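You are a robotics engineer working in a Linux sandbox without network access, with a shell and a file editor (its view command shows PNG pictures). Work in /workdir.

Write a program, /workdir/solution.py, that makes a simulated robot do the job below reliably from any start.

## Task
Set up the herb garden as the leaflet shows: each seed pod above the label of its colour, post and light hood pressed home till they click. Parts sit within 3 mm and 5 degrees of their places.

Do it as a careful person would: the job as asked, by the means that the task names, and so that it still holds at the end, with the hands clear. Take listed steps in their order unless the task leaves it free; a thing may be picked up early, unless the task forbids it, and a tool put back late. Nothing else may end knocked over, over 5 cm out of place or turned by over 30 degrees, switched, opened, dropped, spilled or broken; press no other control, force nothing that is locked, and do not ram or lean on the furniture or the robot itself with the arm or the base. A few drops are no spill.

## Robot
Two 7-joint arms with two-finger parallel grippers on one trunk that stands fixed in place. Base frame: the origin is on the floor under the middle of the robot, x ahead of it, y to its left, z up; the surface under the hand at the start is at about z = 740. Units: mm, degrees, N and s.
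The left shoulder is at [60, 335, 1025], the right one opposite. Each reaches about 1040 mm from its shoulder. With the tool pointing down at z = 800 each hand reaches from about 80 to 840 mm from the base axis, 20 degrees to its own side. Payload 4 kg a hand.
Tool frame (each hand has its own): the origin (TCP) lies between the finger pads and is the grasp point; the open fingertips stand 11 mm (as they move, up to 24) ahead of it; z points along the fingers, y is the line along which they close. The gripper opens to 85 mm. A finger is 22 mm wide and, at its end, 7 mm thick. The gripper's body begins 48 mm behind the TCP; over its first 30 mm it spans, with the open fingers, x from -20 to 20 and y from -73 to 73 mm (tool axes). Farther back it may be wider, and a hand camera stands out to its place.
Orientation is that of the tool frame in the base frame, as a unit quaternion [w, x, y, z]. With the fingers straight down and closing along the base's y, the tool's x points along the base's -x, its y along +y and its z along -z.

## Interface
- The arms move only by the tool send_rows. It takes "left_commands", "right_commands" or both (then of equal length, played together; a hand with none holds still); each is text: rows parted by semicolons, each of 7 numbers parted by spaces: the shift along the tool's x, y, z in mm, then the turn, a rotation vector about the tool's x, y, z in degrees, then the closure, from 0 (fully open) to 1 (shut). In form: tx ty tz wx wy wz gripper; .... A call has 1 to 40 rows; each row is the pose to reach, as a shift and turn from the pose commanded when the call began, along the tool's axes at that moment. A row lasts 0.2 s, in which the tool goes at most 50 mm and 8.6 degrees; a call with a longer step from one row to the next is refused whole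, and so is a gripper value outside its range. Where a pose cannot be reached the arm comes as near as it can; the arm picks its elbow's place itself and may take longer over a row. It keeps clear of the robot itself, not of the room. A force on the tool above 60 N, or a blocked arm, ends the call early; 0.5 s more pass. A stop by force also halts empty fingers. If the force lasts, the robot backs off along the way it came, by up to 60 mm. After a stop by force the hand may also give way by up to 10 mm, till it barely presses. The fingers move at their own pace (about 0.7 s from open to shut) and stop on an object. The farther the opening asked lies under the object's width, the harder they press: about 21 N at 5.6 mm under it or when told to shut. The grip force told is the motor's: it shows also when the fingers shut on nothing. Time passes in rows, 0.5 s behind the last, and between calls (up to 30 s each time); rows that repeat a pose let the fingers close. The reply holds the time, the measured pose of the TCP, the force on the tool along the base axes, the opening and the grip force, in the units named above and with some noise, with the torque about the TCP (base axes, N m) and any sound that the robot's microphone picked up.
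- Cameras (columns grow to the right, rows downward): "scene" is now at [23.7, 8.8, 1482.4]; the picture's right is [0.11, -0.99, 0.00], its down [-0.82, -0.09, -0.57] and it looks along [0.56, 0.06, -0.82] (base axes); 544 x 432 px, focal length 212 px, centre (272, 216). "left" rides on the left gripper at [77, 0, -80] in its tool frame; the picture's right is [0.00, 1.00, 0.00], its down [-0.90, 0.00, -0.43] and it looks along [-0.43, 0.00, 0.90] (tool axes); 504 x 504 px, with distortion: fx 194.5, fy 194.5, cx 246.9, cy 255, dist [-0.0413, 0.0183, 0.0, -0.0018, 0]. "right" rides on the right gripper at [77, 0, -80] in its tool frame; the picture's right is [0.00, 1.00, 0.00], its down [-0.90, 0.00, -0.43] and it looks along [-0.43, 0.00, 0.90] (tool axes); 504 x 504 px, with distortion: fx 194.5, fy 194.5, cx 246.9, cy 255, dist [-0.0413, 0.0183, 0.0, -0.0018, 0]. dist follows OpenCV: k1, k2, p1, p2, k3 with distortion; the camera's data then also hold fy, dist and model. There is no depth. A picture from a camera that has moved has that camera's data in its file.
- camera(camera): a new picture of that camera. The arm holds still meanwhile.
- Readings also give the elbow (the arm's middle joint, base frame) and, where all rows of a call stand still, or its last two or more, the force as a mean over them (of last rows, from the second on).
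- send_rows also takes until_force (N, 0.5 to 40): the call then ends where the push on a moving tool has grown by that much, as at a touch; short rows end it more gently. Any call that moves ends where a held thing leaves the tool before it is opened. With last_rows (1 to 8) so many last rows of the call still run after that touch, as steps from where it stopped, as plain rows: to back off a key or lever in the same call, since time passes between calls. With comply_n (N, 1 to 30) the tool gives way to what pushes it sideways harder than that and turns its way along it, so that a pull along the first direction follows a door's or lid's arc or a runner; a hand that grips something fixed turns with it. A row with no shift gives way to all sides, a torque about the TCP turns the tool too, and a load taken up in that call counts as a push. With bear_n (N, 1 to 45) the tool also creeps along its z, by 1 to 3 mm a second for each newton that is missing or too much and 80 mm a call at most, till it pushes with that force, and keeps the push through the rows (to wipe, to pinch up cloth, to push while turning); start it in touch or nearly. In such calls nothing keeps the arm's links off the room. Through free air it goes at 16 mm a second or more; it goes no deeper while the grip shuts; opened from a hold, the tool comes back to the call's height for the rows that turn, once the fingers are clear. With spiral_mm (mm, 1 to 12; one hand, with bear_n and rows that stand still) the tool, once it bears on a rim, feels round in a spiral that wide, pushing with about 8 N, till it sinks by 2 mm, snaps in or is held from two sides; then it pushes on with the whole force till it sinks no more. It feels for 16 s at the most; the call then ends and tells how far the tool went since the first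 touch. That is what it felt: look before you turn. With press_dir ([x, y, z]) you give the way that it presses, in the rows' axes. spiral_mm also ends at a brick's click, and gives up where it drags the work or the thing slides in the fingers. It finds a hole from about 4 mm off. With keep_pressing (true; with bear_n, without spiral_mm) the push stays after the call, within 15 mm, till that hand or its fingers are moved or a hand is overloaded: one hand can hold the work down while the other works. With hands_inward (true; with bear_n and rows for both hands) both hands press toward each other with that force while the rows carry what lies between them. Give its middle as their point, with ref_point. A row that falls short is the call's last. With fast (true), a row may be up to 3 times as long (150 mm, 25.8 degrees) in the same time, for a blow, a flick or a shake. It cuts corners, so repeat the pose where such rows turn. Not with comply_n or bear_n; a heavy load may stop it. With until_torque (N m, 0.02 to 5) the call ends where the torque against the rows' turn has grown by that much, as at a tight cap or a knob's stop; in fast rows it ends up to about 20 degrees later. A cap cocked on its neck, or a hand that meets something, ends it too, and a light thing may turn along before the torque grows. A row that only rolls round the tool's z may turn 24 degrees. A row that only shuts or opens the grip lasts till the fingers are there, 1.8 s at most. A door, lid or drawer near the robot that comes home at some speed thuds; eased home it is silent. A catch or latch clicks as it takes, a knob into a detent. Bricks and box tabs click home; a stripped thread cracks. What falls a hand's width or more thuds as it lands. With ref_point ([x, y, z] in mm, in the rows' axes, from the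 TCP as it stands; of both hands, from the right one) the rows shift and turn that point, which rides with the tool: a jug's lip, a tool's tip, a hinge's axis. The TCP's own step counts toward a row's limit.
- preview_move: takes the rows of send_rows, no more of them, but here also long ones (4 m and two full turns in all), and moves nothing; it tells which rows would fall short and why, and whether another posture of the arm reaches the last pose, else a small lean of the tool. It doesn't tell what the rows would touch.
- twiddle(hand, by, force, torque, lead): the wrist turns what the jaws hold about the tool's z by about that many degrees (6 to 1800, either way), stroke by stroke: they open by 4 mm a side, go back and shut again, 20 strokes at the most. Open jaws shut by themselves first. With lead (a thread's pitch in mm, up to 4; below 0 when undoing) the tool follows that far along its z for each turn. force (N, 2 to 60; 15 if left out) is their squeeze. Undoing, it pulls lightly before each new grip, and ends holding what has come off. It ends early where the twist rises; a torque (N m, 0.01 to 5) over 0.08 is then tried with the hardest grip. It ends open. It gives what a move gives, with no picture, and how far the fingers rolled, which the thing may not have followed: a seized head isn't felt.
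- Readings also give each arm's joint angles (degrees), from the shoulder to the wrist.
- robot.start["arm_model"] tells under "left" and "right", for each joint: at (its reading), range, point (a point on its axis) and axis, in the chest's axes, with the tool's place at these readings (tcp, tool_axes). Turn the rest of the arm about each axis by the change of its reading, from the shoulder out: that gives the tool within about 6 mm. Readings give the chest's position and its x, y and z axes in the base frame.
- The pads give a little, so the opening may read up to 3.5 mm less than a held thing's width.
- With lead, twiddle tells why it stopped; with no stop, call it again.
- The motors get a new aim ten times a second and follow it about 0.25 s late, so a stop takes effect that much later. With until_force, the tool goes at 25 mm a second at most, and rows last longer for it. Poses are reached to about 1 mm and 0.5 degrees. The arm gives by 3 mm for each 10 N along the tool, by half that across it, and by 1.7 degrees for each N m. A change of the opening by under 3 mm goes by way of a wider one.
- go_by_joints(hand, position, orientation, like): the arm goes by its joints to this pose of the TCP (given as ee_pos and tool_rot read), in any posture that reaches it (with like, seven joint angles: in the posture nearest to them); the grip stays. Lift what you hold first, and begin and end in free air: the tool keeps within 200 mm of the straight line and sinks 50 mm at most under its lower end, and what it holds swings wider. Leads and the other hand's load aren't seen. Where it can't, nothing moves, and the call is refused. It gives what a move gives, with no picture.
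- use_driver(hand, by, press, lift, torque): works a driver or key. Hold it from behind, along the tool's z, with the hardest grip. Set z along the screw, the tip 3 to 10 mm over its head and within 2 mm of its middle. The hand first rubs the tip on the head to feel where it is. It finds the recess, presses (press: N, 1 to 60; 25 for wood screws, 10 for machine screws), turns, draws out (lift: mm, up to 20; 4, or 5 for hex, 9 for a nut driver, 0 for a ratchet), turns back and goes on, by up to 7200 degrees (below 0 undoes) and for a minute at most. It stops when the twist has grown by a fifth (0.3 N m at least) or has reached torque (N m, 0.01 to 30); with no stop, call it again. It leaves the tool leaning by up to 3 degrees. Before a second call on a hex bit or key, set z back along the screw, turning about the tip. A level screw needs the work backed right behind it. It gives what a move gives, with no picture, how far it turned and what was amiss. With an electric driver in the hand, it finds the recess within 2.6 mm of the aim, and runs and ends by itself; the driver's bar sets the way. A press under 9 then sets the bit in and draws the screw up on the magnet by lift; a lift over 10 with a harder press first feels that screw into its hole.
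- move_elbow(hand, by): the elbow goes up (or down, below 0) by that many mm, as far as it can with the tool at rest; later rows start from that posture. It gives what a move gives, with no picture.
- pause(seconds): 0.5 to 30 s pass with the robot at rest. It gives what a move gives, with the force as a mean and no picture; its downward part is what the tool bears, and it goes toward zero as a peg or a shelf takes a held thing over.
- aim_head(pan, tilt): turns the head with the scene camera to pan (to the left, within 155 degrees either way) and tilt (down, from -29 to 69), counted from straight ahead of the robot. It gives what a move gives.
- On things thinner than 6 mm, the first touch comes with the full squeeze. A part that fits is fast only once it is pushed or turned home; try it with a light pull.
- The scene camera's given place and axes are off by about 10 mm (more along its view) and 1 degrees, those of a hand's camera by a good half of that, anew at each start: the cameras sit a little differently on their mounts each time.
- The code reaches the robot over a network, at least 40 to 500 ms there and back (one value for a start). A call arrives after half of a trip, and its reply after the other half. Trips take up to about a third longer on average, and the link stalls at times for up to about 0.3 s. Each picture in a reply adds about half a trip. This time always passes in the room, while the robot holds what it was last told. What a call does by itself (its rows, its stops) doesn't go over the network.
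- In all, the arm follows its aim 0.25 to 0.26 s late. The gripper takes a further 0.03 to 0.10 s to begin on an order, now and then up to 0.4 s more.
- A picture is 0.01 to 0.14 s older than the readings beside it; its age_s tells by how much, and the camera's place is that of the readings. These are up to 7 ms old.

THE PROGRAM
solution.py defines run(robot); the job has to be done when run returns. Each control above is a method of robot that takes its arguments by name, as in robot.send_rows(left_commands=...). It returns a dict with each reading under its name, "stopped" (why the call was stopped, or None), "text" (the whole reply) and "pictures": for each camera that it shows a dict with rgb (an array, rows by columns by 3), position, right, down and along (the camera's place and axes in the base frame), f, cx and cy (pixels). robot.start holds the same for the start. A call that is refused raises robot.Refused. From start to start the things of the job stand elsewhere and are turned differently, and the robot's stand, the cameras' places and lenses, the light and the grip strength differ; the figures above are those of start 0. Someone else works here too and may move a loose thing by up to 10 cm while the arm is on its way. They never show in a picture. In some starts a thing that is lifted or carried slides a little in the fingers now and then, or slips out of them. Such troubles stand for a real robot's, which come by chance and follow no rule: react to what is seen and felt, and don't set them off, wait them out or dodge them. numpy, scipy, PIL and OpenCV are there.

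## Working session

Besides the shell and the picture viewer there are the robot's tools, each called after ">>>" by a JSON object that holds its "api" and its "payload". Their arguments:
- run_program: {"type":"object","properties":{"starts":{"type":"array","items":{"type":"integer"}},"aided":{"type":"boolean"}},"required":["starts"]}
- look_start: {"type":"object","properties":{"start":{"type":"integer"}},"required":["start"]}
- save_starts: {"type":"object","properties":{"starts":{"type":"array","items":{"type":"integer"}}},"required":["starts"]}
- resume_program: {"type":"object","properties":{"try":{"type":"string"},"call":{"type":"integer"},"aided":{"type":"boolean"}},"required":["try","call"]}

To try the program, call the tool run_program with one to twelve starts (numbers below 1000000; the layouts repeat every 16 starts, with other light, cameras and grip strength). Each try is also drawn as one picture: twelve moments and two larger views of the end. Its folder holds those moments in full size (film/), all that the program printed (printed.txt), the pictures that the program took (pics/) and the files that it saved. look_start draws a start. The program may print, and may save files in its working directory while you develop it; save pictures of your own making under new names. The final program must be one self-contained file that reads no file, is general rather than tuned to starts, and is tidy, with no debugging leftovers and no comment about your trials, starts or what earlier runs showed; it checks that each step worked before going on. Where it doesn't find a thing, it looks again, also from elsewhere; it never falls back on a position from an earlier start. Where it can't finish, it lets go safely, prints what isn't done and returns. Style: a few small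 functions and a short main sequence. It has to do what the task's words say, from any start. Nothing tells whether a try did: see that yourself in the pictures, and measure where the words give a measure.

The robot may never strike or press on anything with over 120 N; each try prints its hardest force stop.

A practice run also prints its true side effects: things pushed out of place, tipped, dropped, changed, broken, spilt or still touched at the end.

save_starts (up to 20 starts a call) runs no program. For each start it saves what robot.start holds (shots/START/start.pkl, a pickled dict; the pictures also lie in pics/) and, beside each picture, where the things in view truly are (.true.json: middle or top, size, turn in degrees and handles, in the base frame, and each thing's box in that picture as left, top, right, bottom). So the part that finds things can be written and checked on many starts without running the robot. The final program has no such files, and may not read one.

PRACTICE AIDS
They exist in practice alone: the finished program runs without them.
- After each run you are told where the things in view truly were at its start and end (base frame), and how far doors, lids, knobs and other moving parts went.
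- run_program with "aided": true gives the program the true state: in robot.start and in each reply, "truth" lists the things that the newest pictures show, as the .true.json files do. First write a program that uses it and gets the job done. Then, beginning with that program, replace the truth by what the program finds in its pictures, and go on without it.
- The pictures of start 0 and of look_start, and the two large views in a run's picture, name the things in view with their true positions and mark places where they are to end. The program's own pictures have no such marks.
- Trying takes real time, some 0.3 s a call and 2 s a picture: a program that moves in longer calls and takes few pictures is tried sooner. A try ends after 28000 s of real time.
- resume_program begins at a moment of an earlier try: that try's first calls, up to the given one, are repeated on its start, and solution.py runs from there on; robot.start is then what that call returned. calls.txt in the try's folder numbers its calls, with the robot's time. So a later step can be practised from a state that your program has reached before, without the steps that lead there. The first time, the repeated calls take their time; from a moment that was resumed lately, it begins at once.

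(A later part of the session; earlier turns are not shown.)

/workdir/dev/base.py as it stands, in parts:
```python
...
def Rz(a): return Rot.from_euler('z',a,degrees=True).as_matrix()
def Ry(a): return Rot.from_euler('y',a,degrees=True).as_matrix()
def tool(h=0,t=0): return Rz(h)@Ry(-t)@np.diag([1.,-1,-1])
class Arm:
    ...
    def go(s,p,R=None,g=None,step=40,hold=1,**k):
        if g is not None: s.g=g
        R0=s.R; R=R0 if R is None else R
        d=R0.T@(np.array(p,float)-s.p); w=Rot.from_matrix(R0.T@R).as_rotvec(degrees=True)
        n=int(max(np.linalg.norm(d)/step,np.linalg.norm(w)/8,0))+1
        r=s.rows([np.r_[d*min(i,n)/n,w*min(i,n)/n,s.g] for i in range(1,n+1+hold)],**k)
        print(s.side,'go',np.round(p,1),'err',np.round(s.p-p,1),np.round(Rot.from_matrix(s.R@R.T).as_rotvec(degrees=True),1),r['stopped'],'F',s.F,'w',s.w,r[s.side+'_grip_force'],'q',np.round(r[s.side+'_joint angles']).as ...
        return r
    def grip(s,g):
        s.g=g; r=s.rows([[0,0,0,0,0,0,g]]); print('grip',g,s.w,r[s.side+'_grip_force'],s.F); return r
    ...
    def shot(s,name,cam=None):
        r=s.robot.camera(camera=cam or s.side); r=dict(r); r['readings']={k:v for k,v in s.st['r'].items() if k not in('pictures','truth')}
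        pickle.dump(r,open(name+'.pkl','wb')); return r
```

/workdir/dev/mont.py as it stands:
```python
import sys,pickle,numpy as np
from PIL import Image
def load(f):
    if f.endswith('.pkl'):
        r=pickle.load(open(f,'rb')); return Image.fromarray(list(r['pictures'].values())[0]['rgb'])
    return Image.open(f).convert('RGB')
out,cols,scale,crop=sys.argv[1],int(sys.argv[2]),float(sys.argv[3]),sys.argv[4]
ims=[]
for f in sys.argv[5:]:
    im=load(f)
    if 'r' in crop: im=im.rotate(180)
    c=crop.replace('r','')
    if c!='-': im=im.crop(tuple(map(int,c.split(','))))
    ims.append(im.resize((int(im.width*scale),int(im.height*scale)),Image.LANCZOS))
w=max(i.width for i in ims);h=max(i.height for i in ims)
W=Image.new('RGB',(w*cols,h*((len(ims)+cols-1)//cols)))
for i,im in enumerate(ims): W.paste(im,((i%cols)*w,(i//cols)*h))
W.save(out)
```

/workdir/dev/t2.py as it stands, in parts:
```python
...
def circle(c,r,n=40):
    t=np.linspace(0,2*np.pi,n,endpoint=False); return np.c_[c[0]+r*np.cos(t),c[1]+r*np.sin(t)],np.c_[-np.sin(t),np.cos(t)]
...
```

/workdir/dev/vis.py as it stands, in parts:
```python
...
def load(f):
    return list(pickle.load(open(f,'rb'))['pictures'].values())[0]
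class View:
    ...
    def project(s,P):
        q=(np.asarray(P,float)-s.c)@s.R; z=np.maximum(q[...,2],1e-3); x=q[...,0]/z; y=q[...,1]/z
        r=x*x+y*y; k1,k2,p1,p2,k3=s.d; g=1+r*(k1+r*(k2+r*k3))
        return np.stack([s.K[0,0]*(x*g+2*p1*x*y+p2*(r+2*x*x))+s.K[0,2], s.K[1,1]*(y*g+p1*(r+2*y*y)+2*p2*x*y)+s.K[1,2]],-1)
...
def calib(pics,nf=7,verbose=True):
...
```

View /workdir/dev/a.png

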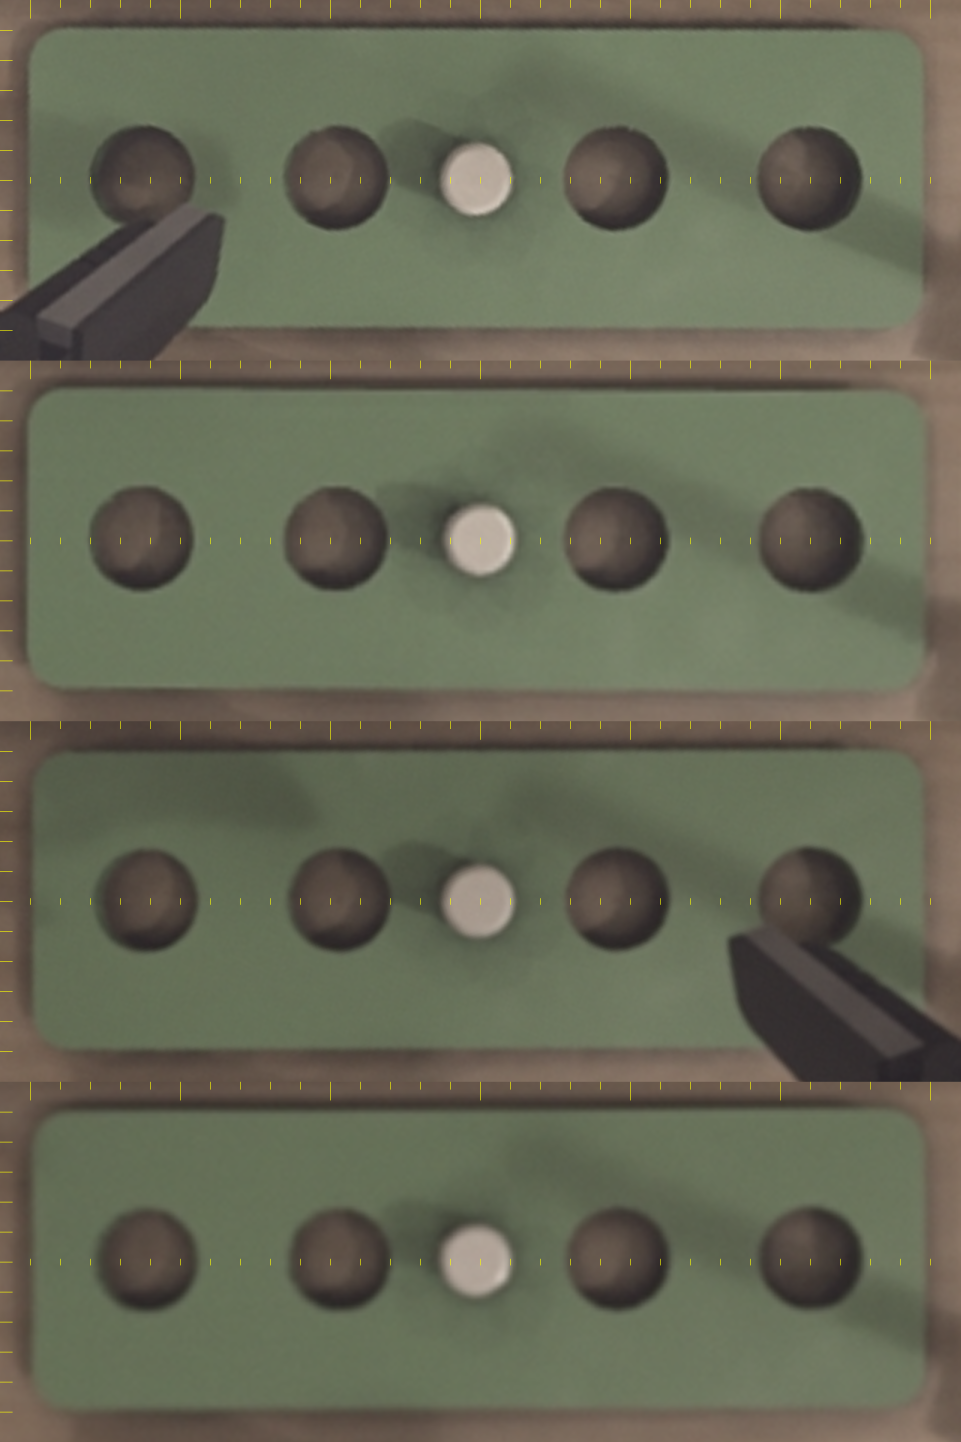

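View /workdir/dev/b.png

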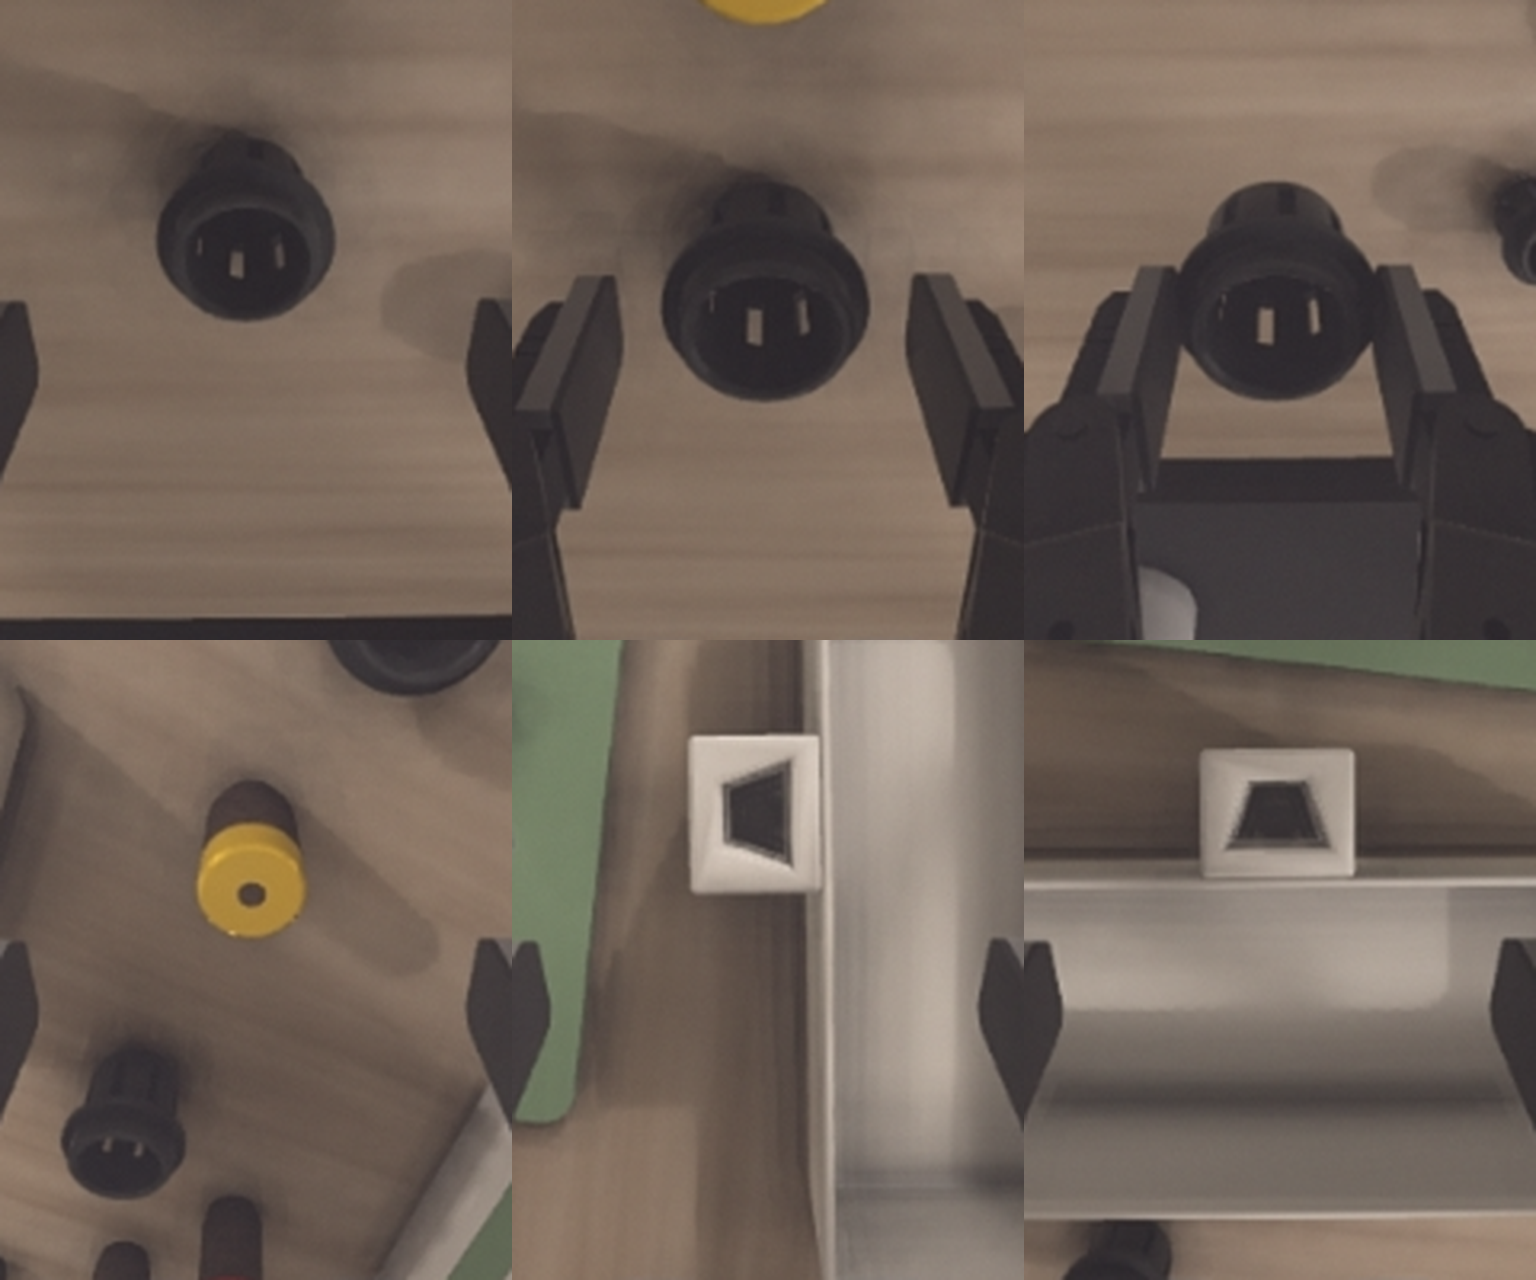

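```bash
cd /workdir/dev; cat > fit.py <<'E'
from vis import *
from scipy.ndimage import gaussian_filter1d
def disc(r,z,x=0,y=0,n=48):
    t=np.linspace(0,2*np.pi,n,endpoint=False); return np.c_[x+r*np.cos(t),y+r*np.sin(t),np.full(n,z)]
def slab(l,w,r,z,x=0,y=0):
    d=disc(r,z,n=24); d=np.r_[d[0:7],d[6:13],d[12:19],d[18:],d[:1]]
    s=np.repeat([[1,1,0],[-1,1,0],[-1,-1,0],[1,-1,0]],7,0)
    return d+s*[l/2-r,w/2-r,0]+[x,y,0]
def pose(x,y,z,yaw=0,rx=0,ry=0):
    T=np.eye(4); T[:3,:3]=Rot.from_euler('zxy',[yaw,rx,ry],degrees=True).as_matrix(); T[:3,3]=x,y,z; return T
def app(T,P): return P@T[:3,:3].T+T[:3,3]
def outline(v,T,pieces,hole=False,step=2.):
    U=[v.project(app(T,p)).astype(np.float32) for p in pieces]
    H=[cv2.convexHull(u,returnPoints=False)[:,0] for u in U]
    Ps,Ns=[],[]
    for k,(p,u,h) in enumerate(zip(pieces,U,H)):
        h=np.r_[h,h[:1]]; s=np.r_[0,np.cumsum(np.linalg.norm(np.diff(u[h],axis=0),axis=1))]
        t=np.arange(step/2,s[-1],step)
        at=lambda t:np.stack([np.interp(t%s[-1],s,p[h,i]) for i in range(3)],1)
        P=at(t); d=v.project(app(T,at(t+.7)))-v.project(app(T,at(t-.7))); N=np.c_[d[:,1],-d[:,0]]; N/=np.linalg.norm(N,axis=1)[:,None]+1e-9
        q=v.project(app(T,P)); ok=np.ones(len(P),bool)
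        for j in range(len(pieces)):
            if j!=k:
                hull=U[j][H[j]]; dist=np.array([cv2.pointPolygonTest(hull,tuple(map(float,a)),True) for a in q])
                ok&=(dist>0) if hole else (dist<-.3)
        Ps.append(P[ok]); Ns.append(N[ok])
    return np.vstack(Ps),np.vstack(Ns)
def find_edges(img,q,N,reach):
    t=np.arange(-reach-1.5,reach+1.51,.25); S=(q[:,None]+t[None,:,None]*N[:,None]).astype(np.float32)
    prof=cv2.remap(img,S[...,0],S[...,1],cv2.INTER_CUBIC,borderMode=cv2.BORDER_REPLICATE)
    g=-gaussian_filter1d(prof,2.5,axis=1,order=1,mode='nearest')[:,5:-5]*4; t=t[5:-5]
    i=g[:,1:-1].argmax(1)+1; r=np.arange(len(g)); a,b,c=g[r,i-1],g[r,i],g[r,i+1]
    ok=(b>a)&(b>c)&(q>3).all(1)&(q<np.array(img.shape[::-1])-4).all(1)
    off=t[i]+.25*np.where(ok,(a-c)/(2*(a-2*b+c)-1e-12),0)
    return q+off[:,None]*N,np.where(ok,b,0)
def gfit(items,x0,reaches=(6,3,2,2),verbose=True,fs=.3):
    """items(x)-> list of (view,T,pieces,hole,img,thr); geometry may depend on x"""
    x=np.array(x0,float)
    for reach in reaches:
        obs=[]
        for (v,T,pieces,hole,img,thr) in items(x):
            P,N=outline(v,T,pieces,hole)
            if not len(P): obs.append(None); continue
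            e,s=find_edges(img,v.project(app(T,P)),N,reach); ok=s>thr
            # express P as combination of vertices so that it follows the geometry
            allp=np.vstack(pieces); 
            d=np.linalg.norm(P[:,None]-allp[None],axis=2); 
            obs.append((P[ok],N[ok],e[ok],d.argmin(1)[ok],allp))
        def f(x):
            out=[]
            for it,o in zip(items(x),obs):
                if o is None: continue
                P,N,e,i,allp=o; P=P+(np.vstack(it[2])-allp)[i]
                out.append(((it[0].project(app(it[1],P))-e)*N).sum(1))
            return np.concatenate(out)
        x0=x.copy()
        S=least_squares(lambda x:np.r_[f(x),.02*(x-x0)],x,loss='cauchy',f_scale=max(fs,reach/4 if reach>2 else fs),diff_step=None,x_scale=1.0,max_nfev=15); x=S.x
    r=f(x); sd=np.sqrt(np.diag(np.linalg.inv(S.jac.T@S.jac)))*1.5*np.median(abs(r))
    if verbose: print('n',len(r),'med',np.median(abs(r)).round(3),'\n x',x.round(2),'\n sd',sd.round(2))
    return x
def draw(items,scale=5,pad=15):
    ims={}
    for (v,T,pieces,hole,img,thr) in items:
        P,N=outline(v,T,pieces,hole); ims.setdefault(id(v.pic),[v,[]])[1].append(v.project(app(T,P)))
    out=[]
    for v,q in ims.values():
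        q=np.vstack(q); lo=np.maximum(q.min(0)-pad,0).astype(int); hi=np.minimum(q.max(0)+pad,503).astype(int)
        c=v.rgb[lo[1]:hi[1],lo[0]:hi[0]]; s=scale*100/max(c.shape[:2])
        im=cv2.resize(np.clip(c*1.3,0,255).astype(np.uint8),None,fx=s,fy=s,interpolation=cv2.INTER_CUBIC)
        for a in (q-lo+.5)*s-.5: cv2.circle(im,tuple(np.round(a).astype(int)),1,(255,0,255),-1)
        W=np.zeros((int(scale*100)+2,int(scale*100)+2,3),np.uint8); W[:im.shape[0],:im.shape[1]]=im; out.append(W)
    return out
def sheet(ims,f,cols=3):
    while len(ims)%cols: ims.append(ims[0]*0)
    cv2.imwrite(f,np.vstack([np.hstack(ims[i:i+cols]) for i in range(0,len(ims),cols)])[...,::-1])
E
cat > t3.py <<'E'
from fit import *
np.set_printoptions(suppress=True,linewidth=200)
P={s:[load(f'../runs/004_start0/c{s}{i}.pkl') for i in range(6)] for s in 'LR'}
fix={s:np.load(f'fix{s}0.npy') for s in 'LR'}
G={s:[p['rgb'][...,1].astype(np.float32)-p['rgb'][...,0] for p in P[s]] for s in 'LR'}
Y={s:[p['rgb'].astype(np.float32).mean(2) for p in P[s]] for s in 'LR'}
def items(x):
    out=[]; X,Yy,yaw,top,th,h1,h2,r,l,w,kr,kz,cr=x[14:]
    T=pose(X,Yy,0,yaw)
    for k,s in enumerate('LR'):
        for p,g,y in zip(P[s],G[s],Y[s]):
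            v=View(p,x[7*k:7*k+7])
            out.append((v,T,[np.r_[slab(l,w,cr,top),slab(l,w,cr,top-th)]],False,g,2))
            for h in(-h2,-h1,h1,h2): out.append((v,T,[disc(r,top,h),disc(r,top-th,h)],True,-g,2))
            out.append((v,T,[np.r_[disc(kr,kz),disc(kr,top)]],False,-g,2))
    return out
x=gfit(items,np.r_[fix['L'],fix['R'],723,0,-90,750,4,47,112,17,300,100,12,770,12],(3,2,2))
np.save('fixL0.npy',x[:7]);np.save('fixR0.npy',x[7:14])
E
time python3 t3.py
```

```text
n 5609 med 0.219 
 x [ -0.03  -0.39  -0.58  -0.35  -0.67  -7.3   -0.87  -0.32   0.05  -1.57   2.28  -1.96   3.24  -1.63 723.71   1.14 -89.01 750.92   2.64  47.74 113.69  17.61 304.74 102.08  11.31 767.36  13.4 ] 
 sd [0.02 0.03 0.09 0.17 0.12 0.36 0.19 0.03 0.03 0.09 0.14 0.12 0.31 0.19 0.02 0.02 0.09 0.12 0.23 0.09 0.19 0.05 0.5  0.17 0.06 0.49 0.14]
real	0m7.142s
user	0m8.315s
sys	0m1.035s
```

```bash
cd /workdir; python3 - <<'E'
import pickle
for s in range(6):
    d=pickle.load(open(f'shots/{s}/start.pkl','rb'))
    print([(p['f'],p.get('fy'),p['cx'],p['cy'],p.get('dist',[0])[:2]) for p in d['pictures'].values()], [round(float(a-b),1) for a,b in zip(d['pictures']['left']['position'],d['left_ee_pos'])])
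E
cat >> dev/base.py <<'E'
def posture(side,p,R):
    s=1 if side=='right' else -1
    d=np.array(p,float)-309.5*R[:,2]-[60,-s*335,1025]; D=np.linalg.norm(d)
    az=np.degrees(np.arctan2(d[1],d[0])); Dc=min(D,735)
    q2=np.degrees(np.arccos(d[2]/D)-np.arccos((421**2+Dc*Dc-314.4**2)/(2*421*Dc)))
    q4=np.degrees(np.arccos((Dc*Dc-421**2-314.4**2)/(2*421*314.4)))
    a,q6,c=Rot.from_matrix(Ry(-q2-q4)@Rz(-az)@R@Rz(180)).as_euler('ZYZ',degrees=True)
    return np.array([s*az,q2,0,q4,-s*a,q6,-s*c]),D
def jump(s,p,R):
    q,D=posture(s.side,p,R); x,y,z,w=Rot.from_matrix(R).as_quat(); t0=s.st['r']['t']
    try: r=s.robot.go_by_joints(hand=s.side,position=[float(v) for v in p],orientation=[w,x,y,z],like=q.tolist())
    except s.robot.Refused as e: print('REFUSED',np.round(p),q.round(),round(D),e); return False
    s.st['r']=r; print(s.side,'jump',np.round(p),'err',np.round(s.p-p,1),'dt',round(r['t']-t0,1),r['stopped'],'like',q.round().astype(int),round(D),'q',np.round(r[s.side+'_joint angles']).astype(int)); return True
Arm.jump=jump
def view(s,c,h,t,name):
    R=tool(h,t)
    if s.jump(np.array(c)-R@[77,0,-80],R): s.shot(name)
Arm.view=view
E
cat dev/base.py > solution.py; cat >> solution.py <<'E'
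def run(robot):
    st={'r':robot.start}
    L,R=Arm(robot,'left',st),Arm(robot,'right',st)
    V=[([560,-60,1080],30,25),([720,-150,1080],0,30),([740,-20,1060],80,35),([600,30,1060],-60,15),([560,-150,1060],150,0),([500,0,1060],-110,0),([640,-130,1040],45,50),([680,-200,1050],-50,20),([660,-60,1000],20,20),([520,-300,1080],0,15)]
    for i,(c,h,t) in enumerate(V): R.view(c,h,t,f'cR{i}')
    R.jump([400,-350,1050],tool(0,0))
    for i,(c,h,t) in enumerate(V): L.view([c[0],-c[1]+20,c[2]],-h,t,f'cL{i}')
    # hood: pick by its block
    u=np.array([np.cos(np.radians(16)),np.sin(np.radians(16)),0]); n=np.array([-u[1],u[0],0]); B=np.array([623,449,0])+36*n
    L.jump(B+[0,0,930],tool(-74,0)); L.go(B+[0,0,830],tool(-74,0)); L.shot('hood0')
    L.go(B+[0,0,870]-60*n,tool(16,25)); L.shot('hood1')
    L.go(B+[0,0,830],tool(-74,0),g=.2); L.go(B+[0,0,830],tool(-74,0)); L.go(B+[0,0,768],tool(-74,0),step=15); L.grip(1); L.shot('hood2')
    L.go(B+[0,0,900],tool(-74,0),step=20); L.shot('hood3')
    L.go([500,300,1000],tool(-74,0)); L.jump([500,60,1000],tool(-90,100)); L.shot('hood4')
    R.view([500,-110,1080],90,70,'hood5'); R.view([520,-90,1010],90,95,'hood6'); R.view([500,-80,960],-90,-80,'hood7')
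    R.jump([400,-350,1050],tool(0,0))
    L.jump([500,300,1000],tool(-74,0)); L.go(B+[0,0,830],tool(-74,0));L.go(B+[0,0,775],tool(-74,0)); L.go(B+[0,0,760],tool(-74,0),until_force=5); L.grip(.2); L.go(B+[0,0,950],tool(-74,0),g=0)
    # side views of pot, pod, dome held across the other camera
    for name,A,O,xy,z,s in (('pot',L,R,(411,230),789,-1),('pod',L,R,(486,231),797,-1),('dome',R,L,(445,-265),785,1)):
        A.jump([*xy,950],tool(0,0)); A.go([*xy,840],tool(0,0),g=.25); A.shot(name+'0'); A.go([*xy,840],tool(0,0)); A.go([*xy,z],tool(0,0),step=15); A.grip(1); A.shot(name+'1')
        A.go([*xy,950],tool(0,0),step=25); A.shot(name+'2')
        A.jump([480,-s*40,900],tool(s*90,90)@Rz(180))
        O.view([480,s*0,1040],-s*90,25,name+'3'); O.view([480,s*80,1000],-s*90,60,name+'4')
        O.jump([400,s*350,1050],tool(0,0))
        A.jump([*xy,950],tool(0,0)); A.go([*xy,z+8],tool(0,0)); A.go([*xy,z-8],tool(0,0),until_force=4); A.grip(.25); A.go([*xy,950],tool(0,0)); A.grip(0)
        A.jump([400,-s*350,1050],tool(0,0))
E
```

```text
[(211.9, None, 272.0, 216.0, [0]), (194.5, 194.5, 246.9, 255.0, array([-0.0413,  0.0183])), (194.5, 194.5, 246.9, 255.0, array([-0.0413,  0.0183]))] [-77.1, 1.2, 79.0]
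[(239.3, None, 272.0, 216.0, [0]), (194.5, 194.5, 246.9, 255.0, array([-0.0413,  0.0183])), (194.5, 194.5, 246.9, 255.0, array([-0.0413,  0.0183]))] [-77.9, 0.2, 79.2]
[(257.3, None, 272.0, 216.0, [0]), (194.5, 194.5, 246.9, 255.0, array([-0.0413,  0.0183])), (194.5, 194.5, 246.9, 255.0, array([-0.0413,  0.0183]))] [-78.1, 0.0, 79.0]
[(210.6, None, 272.0, 216.0, [0]), (194.5, 194.5, 246.9, 255.0, array([-0.0413,  0.0183])), (194.5, 194.5, 246.9, 255.0, array([-0.0413,  0.0183]))] [-76.3, -0.8, 79.1]
[(204.7, None, 272.0, 216.0, [0]), (194.5, 194.5, 246.9, 255.0, array([-0.0413,  0.0183])), (194.5, 194.5, 246.9, 255.0, array([-0.0413,  0.0183]))] [-77.6, 0.9, 79.1]
[(250.5, None, 272.0, 216.0, [0]), (194.5, 194.5, 246.9, 255.0, array([-0.0413,  0.0183])), (194.5, 194.5, 246.9, 255.0, array([-0.0413,  0.0183]))] [-75.8, -0.8, 78.9]
```

>>> {"api": "run_program", "payload": {"starts": [0]}}

```text
start 0: the program ran to its end; ended at 402 s after 135 calls; force stops 0; side effects: none; picture: runs/005_start0/film.png
truly, at the start (base frame, mm): herb garden tank middle [566.0, 19.0, 775.0], turned -83.0 degrees; planting deck middle [723.0, 0.0, 755.0], turned -90.0 degrees; net pot middle [606.0, 248.0, 759.0], turned 130.0 degrees; green seed pod middle [716.0, 294.0, 763.0], turned -85.0 degrees; sprouting dome middle [366.0, -112.0, 758.0], turned 14.0 degrees; net pot middle [358.0, 117.0, 759.0], turned 19.0 degrees; blue seed pod middle [756.0, 238.0, 763.0], turned -105.0 degrees; sprouting dome middle [594.0, -346.0, 758.0], turned -40.0 degrees; net pot middle [411.0, 230.0, 759.0], turned -99.0 degrees; red seed pod middle [661.0, 321.0, 763.0], turned 111.0 degrees; sprouting dome middle [445.0, -265.0, 758.0], turned 16.0 degrees; net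 pot middle [432.0, 62.0, 759.0], turned -163.0 degrees; yellow seed pod middle [486.0, 231.0, 763.0], turned -112.0 degrees; sprouting dome middle [818.0, -247.0, 758.0], turned -49.0 degrees; lamp post middle [662.0, -238.0, 831.0], turned -112.0 degrees; grow light hood middle [623.0, 449.0, 752.0], turned 16.0 degrees
truly, at the end (base frame, mm): herb garden tank middle [568.0, 19.0, 775.0], turned -84.0 degrees; planting deck middle [723.0, 0.0, 755.0], turned -90.0 degrees; net pot middle [606.0, 248.0, 759.0], turned 130.0 degrees; green seed pod middle [716.0, 294.0, 763.0], turned -85.0 degrees; sprouting dome middle [366.0, -112.0, 758.0], turned 14.0 degrees; net pot middle [358.0, 117.0, 759.0], turned 19.0 degrees; blue seed pod middle [756.0, 238.0, 763.0], turned -105.0 degrees; sprouting dome middle [594.0, -346.0, 758.0], turned -40.0 degrees; net pot middle [409.0, 229.0, 759.0], turned -89.0 degrees; red seed pod middle [661.0, 321.0, 763.0], turned 111.0 degrees; sprouting dome middle [446.0, -266.0, 758.0], turned 16.0 degrees; net pot middle [432.0, 62.0, 759.0], turned -163.0 degrees; yellow seed pod middle [488.0, 252.0, 763.0], turned -111.0 degrees; sprouting dome middle [818.0, -247.0, 758.0], turned -49.0 degrees; lamp post middle [662.0, -238.0, 831.0], turned -112.0 degrees; grow light hood middle [623.0, 448.0, 752.0], turned 16.0 degrees
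r along as the tool got F [ 0.  -0.5  1.1] w 26.4 21.2 q [ 13  37   0 108   0  35 -13] 
grip 0.25 64.0 0.1 [-0.4  0.6  0.8]
left go [486 231 950] err [ 1.3  0.1 -1.4] [ 0.2  0.1 -0.3] None F [ 0.5 -0.3  0. ] w 64.0 0.1 q [ 13  23   0  96   0  61 -13] 
grip 0 85.3 0.0 [ 0.  -0.1  0.1]
left jump [ 400  350 1050] err [-0.5  0.4  0.1] dt 1.9 None like [ -3   5   0 101   0  74   3] 477 q [  0   5   4 100   0  74   4]
right jump [ 445 -265  950] err [-0.2  0.3  0.4] dt 1.8 None like [ 10  17   0 105   0  58 -10] 456 q [ 10  17   0 105   0  58 -10]
right go [ 445 -265  840] err [ 1.  -0.7 -0.7] [ 0.3  0.  -0.1] None F [ 0.2  0.  -0.7] w 64.2 0.0 q [  9  28   0 114   0  38  -9] 
right go [ 445 -265  840] err [-0.2  0.4 -0.4] [ 0.3 -0.1 -0.1] None F [ 0.7 -0.6  0.5] w 64.2 0.0 q [  9  28   0 114   0  38  -9] 
right go [ 445 -265  785] err [-0.5 -0.1  0.6] [-0.2 -0.1  0.5] None F [ 0.6 -0.2  0.1] w 64.2 0.1 q [ 10  35   0 117   0  29  -9] 
grip 1 42.7 20.6 [0.6 0.2 0.3]
right go [ 445 -265  950] err [-0.8  1.1  1.4] [-0.2  0.2 -0.2] None F [ 0.2 -0.3 -0.2] w 42.7 20.7 q [ 10  17   0 105   0  58 -10] 
right jump [480 -40 900] err [0.1 0.4 0.1] dt 5.9 None like [ -2  64   0 108 -88  90  -8] 438 q [ -3  64  -1 108 -87  90  -8]
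left jump [480.  36. 935.] err [ 0.1  0.4 -0.1] dt 5.1 None like [ 22  28   0  98 -31  49  88] 491 q [ 20  28  -2  98 -30  49  88]
left jump [480.  49. 893.] err [ 0.3 -0.  -0.5] dt 4.5 None like [  2  43   0 112 -78  62 151] 421 q [  0  43  -2 112 -77  61 151]
left jump [ 400  350 1050] err [-0.1 -0.2 -0.2] dt 8.6 None like [ -3   5   0 101   0  74   3] 477 q [  0   5   4 101   0  74   4]
right jump [ 445 -265  950] err [0.3 0.2 0.1] dt 5.6 None like [ 10  17   0 105   0  58 -10] 456 q [ 10  17   1 105   0  58  -9]
right go [ 445 -265  793] err [-1.3 -2.7 -2.2] [0.2 0.2 0. ] None F [ 0.1 -0.4  0.3] w 42.7 20.7 q [  9  34   0 117  -1  30  -8] 
right go [ 445 -265  777] err [ 0.5 -1.2  8.5] [0.2 0.1 0. ] stopped in row 1 (right hand): the force on the tool changed by as much as was asked; the commanded pose now lies on the row's line, as far along as the tool got F [0.7 0.5 1.2] w 42.7 20.9 q [  9  35   0 116  -1  29  -8] 
grip 0.25 63.8 0.1 [ 0.3 -0.3  0.7]
right go [ 445 -265  950] err [1.5 1.5 2.7] [-0.1 -0.1 -0.1] None F [ 0.1 -0.8  0.1] w 63.8 0.0 q [ 10  17   1 104   0  58 -10] 
grip 0 85.2 0.0 [-0.8  0.  -0.1]
right jump [ 400 -350 1050] err [ 0.3 -0.5  0.2] dt 1.7 None like [ -3   5   0 101   0  74   3] 477 q [  1   5   5 101   0  74   4]
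```

```bash
cd /workdir/runs/005_start0; cut -c1-170 printed.txt | sed -n '1,4p;22,41p;57,66p'; grep -c REFUSED printed.txt; python3 ../../dev/mont.py ../../dev/a.png 4 1.3 80,100,430,440 hood2.pkl hood5.pkl hood6.pkl hood7.pkl pod0.pkl pod1.pkl pod2.pkl  dome2.pkl;  python3 ../../dev/mont.py ../../dev/b.png 3 3.5 180,190,320,320  pot3.pkl pod3.pkl dome3.pkl pot4.pkl pod4.pkl dome4.pkl
```

```text
right jump [529. -78. 975.] err [ 0.5 -0.   0.3] dt 7.4 None like [ 28  19   0 103  -1  33   3] 465 q [ 28  19   1 103  -2  33   4]
right jump [ 693. -150.  972.] err [ 0.2  0.1 -0.1] dt 3.0 None like [ 21  33   0  83  17  37 -33] 556 q [ 20  33   0  83  16  37 -31]
right jump [737. -37. 950.] err [-0.3  0.   0.2] dt 6.8 None like [ 11  56   0  45 -35  70  79] 682 q [ 10  56  -2  45 -33  69  79]
right jump [573.  76. 963.] err [-0.1 -0.1 -0.1] dt 10.4 None like [  45   59    0   27   15   97 -104] 715 q [  46   58    2   29   13   96 -103]
left jump [613. 484. 930.] err [ 0.  -0.4  0. ] dt 5.8 None like [-15  41   0  68   0  71  89] 612 q [-16  41   0  68   0  71  90]
left go [613.1 483.6 830. ] err [-0.3 -0.4  0. ] [-0.1  0.1  0. ] None F [-0.6  0.3 -0.2] w 85.2 0.1 q [-16  47  -1  75   1  57  89] 
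left go [629.6 425.9 870. ] err [-0.8  0.9 -0.2] [ 0.3 -0.1 -0.1] None F [0.7 0.4 0.9] w 85.2 0.1 q [  8  34  23 104 -28  21  17] 
left go [613.1 483.6 830. ] err [ 0.9 -0.3 -0.2] [-0.2 -0.  -0.1] None F [-0.6 -0.7 -0.6] w 68.3 0.0 q [-16  48  -1  75   0  57  90] 
left go [613.1 483.6 830. ] err [ 0.2 -0.   0.1] [-0.2 -0.   0. ] None F [-0.2  0.4  0.1] w 68.3 0.1 q [-16  47  -1  75   0  57  90] 
left go [613.1 483.6 768. ] err [-0.4 -0.2 -0.5] [0.3 0.  0. ] None F [-0.2  0.3 -0.6] w 68.3 0.1 q [-16  53  -1  78   1  50  89] 
grip 1 43.8 20.5 [-0.3  0.3  1.9]
left go [613.1 483.6 900. ] err [-0.1  0.2  1.5] [0.2 0.  0. ] None F [-0.3 -0.3 -1.3] w 43.8 21.2 q [-16  43   0  71   0  67  90] 
left go [ 500  300 1000] err [-2.1 -0.3  0.2] [-0.3  0.   0. ] None F [ 0.4 -0.6 -1.7] w 43.8 20.9 q [ 1 20 -4 90  1 70 69] 
REFUSED [ 500   60 1000] [ -4.  58.   0. 107. -89. 101. 164.] 448 it found no way there; nothing moved
right jump [500. -61. 980.] err [-0.6 -0.1 -0.6] dt 8.6 None like [ -2  40   0 107 -77  75 145] 445 q [ -4  40  -2 107 -76  74 145]
right jump [520.  -4. 940.] err [-0.1  0.5 -0.4] dt 2.3 None like [  3  63   0 101 -94  94 164] 474 q [  1  63  -2 101 -93  93 164]
right jump [ 500.   12. 1022.] err [ 0.4  0.  -0.3] dt 11.1 None like [  5  41   0 107 -89  79 -32] 445 q [  4  41   0 108 -89  79 -32]
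right jump [ 400 -350 1050] err [-0.5  0.4 -0.1] dt 5.7 None like [ -3   5   0 101   0  74   3] 477 q [  0   5   4 100   0  75   4]
left jump [ 500  300 1000] err [-0.2 -0.1  0.2] dt 1.0 None like [ 5 20  0 90  0 70 69] 525 q [ 3 20 -1 90  0 70 70]
left go [613.1 483.6 830. ] err [ 1.2  3.4 -1.4] [0.3 0.  0.1] None F [0.4 0.2 0.8] w 43.8 20.4 q [-16  48   0  75   0  57  90] 
left go [613.1 483.6 775. ] err [-0.4 -0.6  0.4] [-0.1 -0.2  0.1] None F [ 0.4  0.1 -0.7] w 43.8 20.8 q [-16  52   0  78   0  50  90] 
left go [613.1 483.6 760. ] err [ 0.3 -1.3  8. ] [ 0.   0.  -0.5] stopped in row 2 (left hand): the force on the tool changed by as much as was asked; the commanded pose 
grip 0.2 68.6 0.0 [-0.1  0.7  0.9]
left go [613.1 483.6 950. ] err [-0.7 -1.1  1.1] [ 0.  -0.2 -0.4] None F [-1.   0.  -0.6] w 85.2 0.1 q [-16  40  -1  66   1  74  89] 
grip 0 85.2 0.2 [-1.   0.2  0.4]
left jump [ 400  350 1050] err [-0.4 -0.2  0.4] dt 2.0 None like [ -3   5   0 101   0  74   3] 477 q [  2   5   6 101  -1  74   4]
left jump [486 231 950] err [ 0.  -0.6  0.1] dt 1.9 None like [ 14  23   0  96   0  61 -14] 497 q [ 13  23   0  96   0  61 -13]
left go [486 231 840] err [1.1 0.1 1.8] [ 0.  -0.1  0.2] None F [0.  0.4 0.5] w 63.9 0.0 q [ 13  32   0 105   0  43 -13] 
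left go [486 231 840] err [-0.5  0.1 -1.1] [0.  0.  0.2] None F [-0.1 -0.2 -0.5] w 63.9 0.1 q [ 13  32   0 105   0  42 -13] 
left go [486 231 797] err [-0.9  0.2 -0.8] [ 0.   0.  -0.2] None F [-0.7 -0.4  0.4] w 63.9 0.1 q [ 13  37   0 107   0  36 -13] 
grip 1 26.4 20.1 [ 0.5 -0.1  1.2]
left go [486 231 950] err [1.3 1.4 0.7] [0.  0.  0.1] None F [ 0.6  0.3 -0.7] w 26.4 21.0 q [ 12  23   0  96   0  61 -13] 
left jump [480  40 900] err [-1.  -1.1  4.1] dt 5.8 None like [ -2  64   0 108 -88  90  -8] 438 q [ -3  62   0 109 -87  89  -8]
right jump [480. -36. 935.] err [-0.2  0.5  0.2] dt 5.1 None like [ 22  28   0  98 -31  49  88] 491 q [ 20  28  -1  98 -30  49  88]
1
```

View /workdir/dev/a.png

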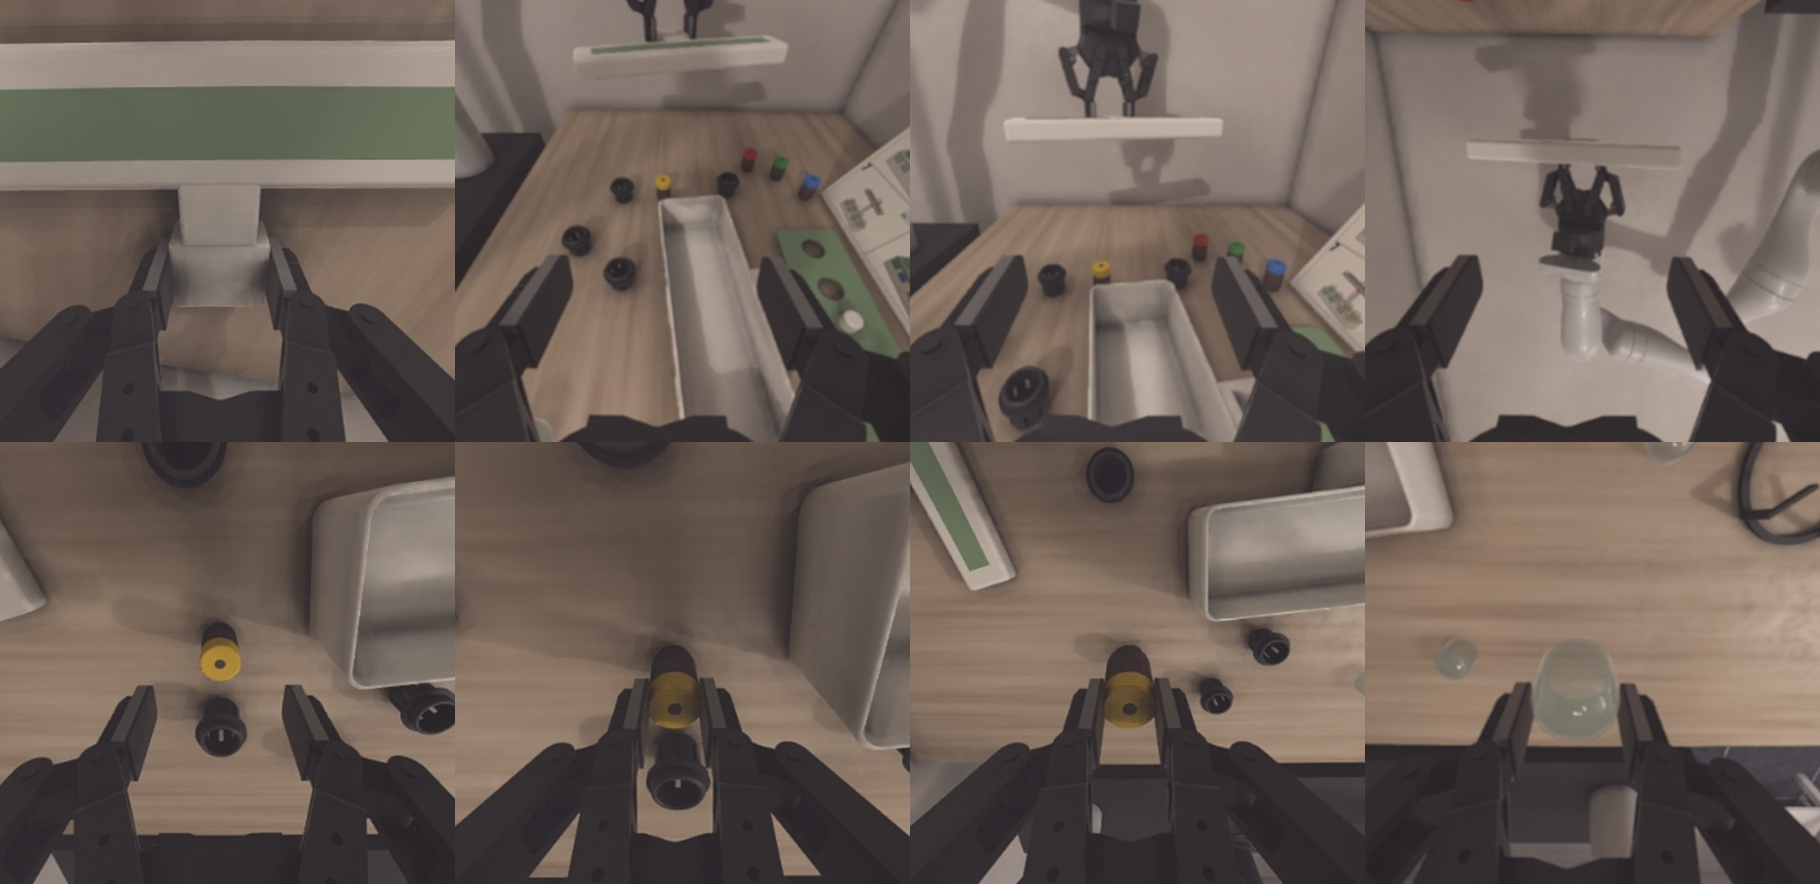

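View /workdir/dev/b.png

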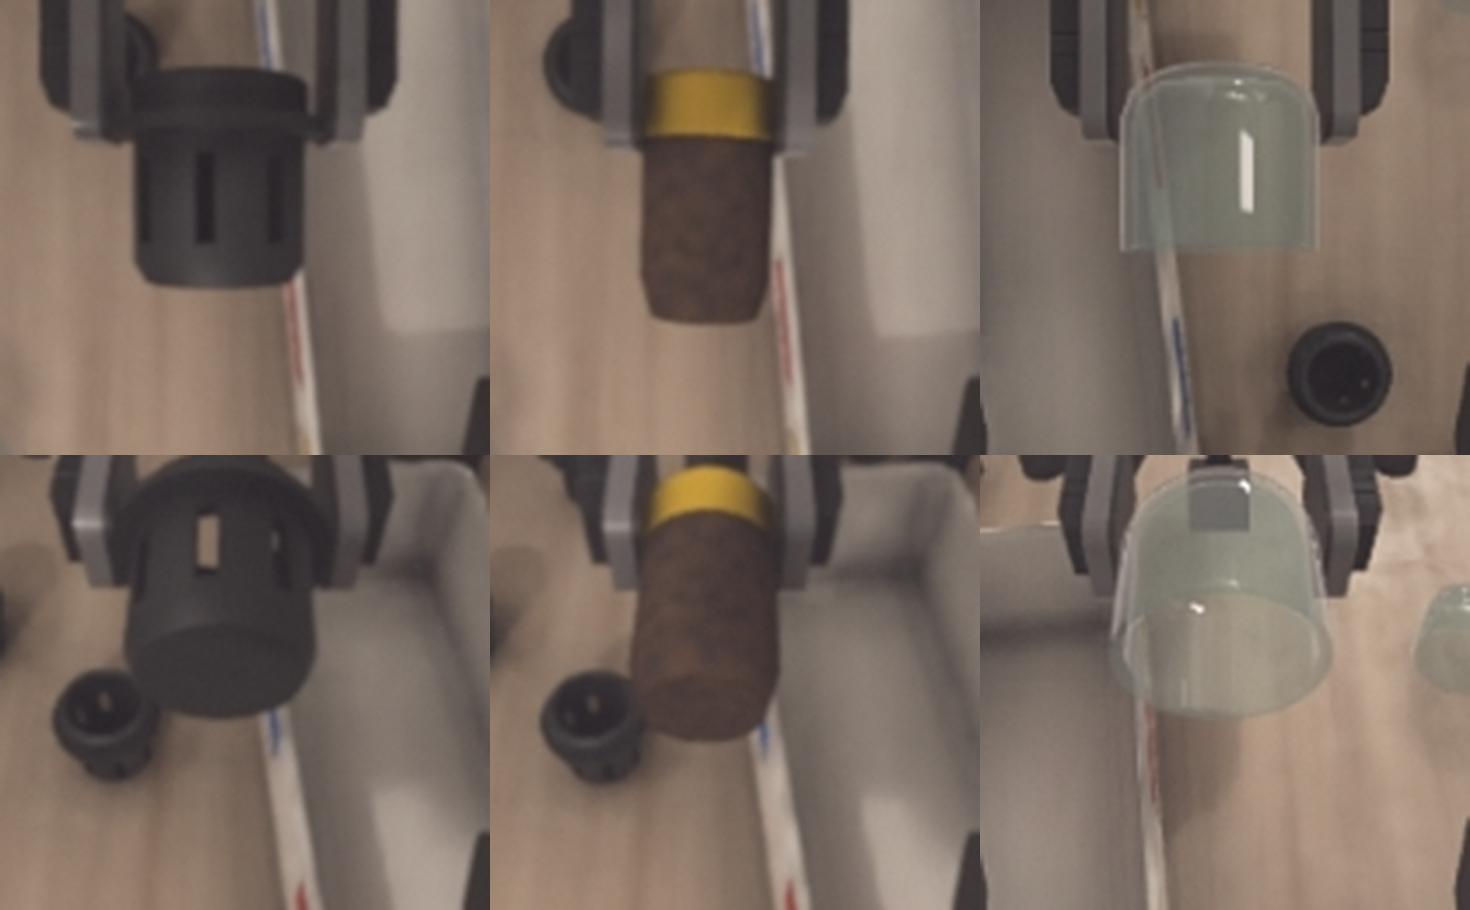

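```bash
cd /workdir/runs/005_start0; cut -c1-150 printed.txt | sed -n '67,72p'; cd ../../dev; cat > t3.py <<'E'
from fit import *
np.set_printoptions(suppress=True,linewidth=200)
P={s:[load(f'../runs/005_start0/c{s}{i}.pkl') for i in range(10)] for s in 'LR'}
fix={}
for s in 'LR':
    calib(P[s],6); fix[s]=calib(P[s],7); calib(P[s][:5],6); calib(P[s][5:],6)
G={s:[p['rgb'][...,1].astype(np.float32)-p['rgb'][...,0] for p in P[s]] for s in 'LR'}
def items(x):
    out=[]; X,Yy,yaw,top,th,h1,h2,r,l,w,kr,kz,cr=x[14:]
    T=pose(X,Yy,0,yaw)
    for k,s in enumerate('LR'):
        for p,g in zip(P[s],G[s]):
            v=View(p,x[7*k:7*k+7])
            out.append((v,T,[np.r_[slab(l,w,cr,top),slab(l,w,cr,top-th)]],False,g,2))
            for h in(-h2,-h1,h1,h2): out.append((v,T,[disc(r,top,h),disc(r,top-th,h)],True,-g,2))
            out.append((v,T,[np.r_[disc(kr,kz),disc(kr,top)]],False,-g,2))
    return out
x=gfit(items,np.r_[fix['L'],fix['R'],723,0,-90,750,4,47,112,17,300,100,12,770,12],(3,2,2))
np.save('fixL0.npy',x[:7]);np.save('fixR0.npy',x[7:14])
E
time python3 t3.py
```

```text
right jump [480. -49. 893.] err [-0.1 -0.1 -0.1] dt 4.4 None like [  2  43   0 112 -78  62 151] 421 q [  0  43  -2 112 -77  61 151]
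right jump [ 400 -350 1050] err [-0.3 -0.4  0. ] dt 8.7 None like [ -3   5   0 101   0  74   3] 477 q [  0   5   5 100  -1  75   4]
left jump [486 231 950] err [ 0.1 -0.2  0.3] dt 5.4 None like [ 14  23   0  96   0  61 -14] 497 q [ 13  23   0  96   0  61 -13]
left go [486 231 805] err [-0.3 -0.1  0.3] [-0.2 -0.3  0.1] None F [0.7 0.6 0.2] w 26.4 20.8 q [ 13  36   0 107   0  37 -13] 
left go [486 231 789] err [0.2 0.2 7.8] [-0.2 -0.5  0. ] stopped in row 1 (left hand): the force on the tool changed by as much as was asked; the comm
grip 0.25 64.0 0.1 [-0.4  0.6  0.8]
n 2566 med 0.254 fix [-0.19 -0.36  0.36 -0.31 -1.35 -4.87] sd [0.02 0.02 0.02 0.15 0.11 0.12]
n 2566 med 0.252 fix [-0.18 -0.37  0.37 -0.22 -1.34 -5.88  0.44] sd [0.02 0.02 0.02 0.16 0.14 0.28 0.11]
n 706 med 0.51 fix [-0.18 -0.11  0.42 -2.07 -1.43 -3.53] sd [0.1  0.06 0.15 0.43 0.64 2.5 ]
n 375 med 0.195 fix [-0.17 -0.44  0.41 -0.19 -1.15 -6.14] sd [0.03 0.05 0.04 0.34 0.16 0.34]
n 1766 med 0.275 fix [-0.32  0.17 -0.67  2.03 -2.22  1.65] sd [0.03 0.03 0.02 0.23 0.2  0.18]
n 1766 med 0.273 fix [-0.32  0.16 -0.66  2.07 -2.2   2.15 -0.21] sd [0.03 0.03 0.02 0.23 0.21 0.39 0.15]
n 481 med 0.283 fix [-0.27  0.32 -0.78  1.13 -2.35  3.63] sd [0.06 0.05 0.11 0.41 0.48 1.74]
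n 263 med 0.267 fix [-0.63  0.26 -0.72  1.32 -3.77  1.08] sd [0.07 0.12 0.09 0.82 0.36 0.7 ]
n 7697 med 0.232 
 x [ -0.25  -0.43   0.34   0.06  -1.82  -5.89   0.11  -0.25   0.24  -0.69   1.48  -1.8    2.33   0.33 723.86   1.2  -89.91 749.72   2.41  47.05 112.12  17.19 301.03 100.95  10.91 767.56  13.33] 
 sd [0.02 0.01 0.01 0.09 0.09 0.27 0.09 0.02 0.01 0.01 0.09 0.1  0.25 0.09 0.02 0.02 0.01 0.09 0.11 0.04 0.05 0.03 0.08 0.05 0.05 0.15 0.15]
real	0m23.837s
user	0m32.443s
sys	0m0.347s
```

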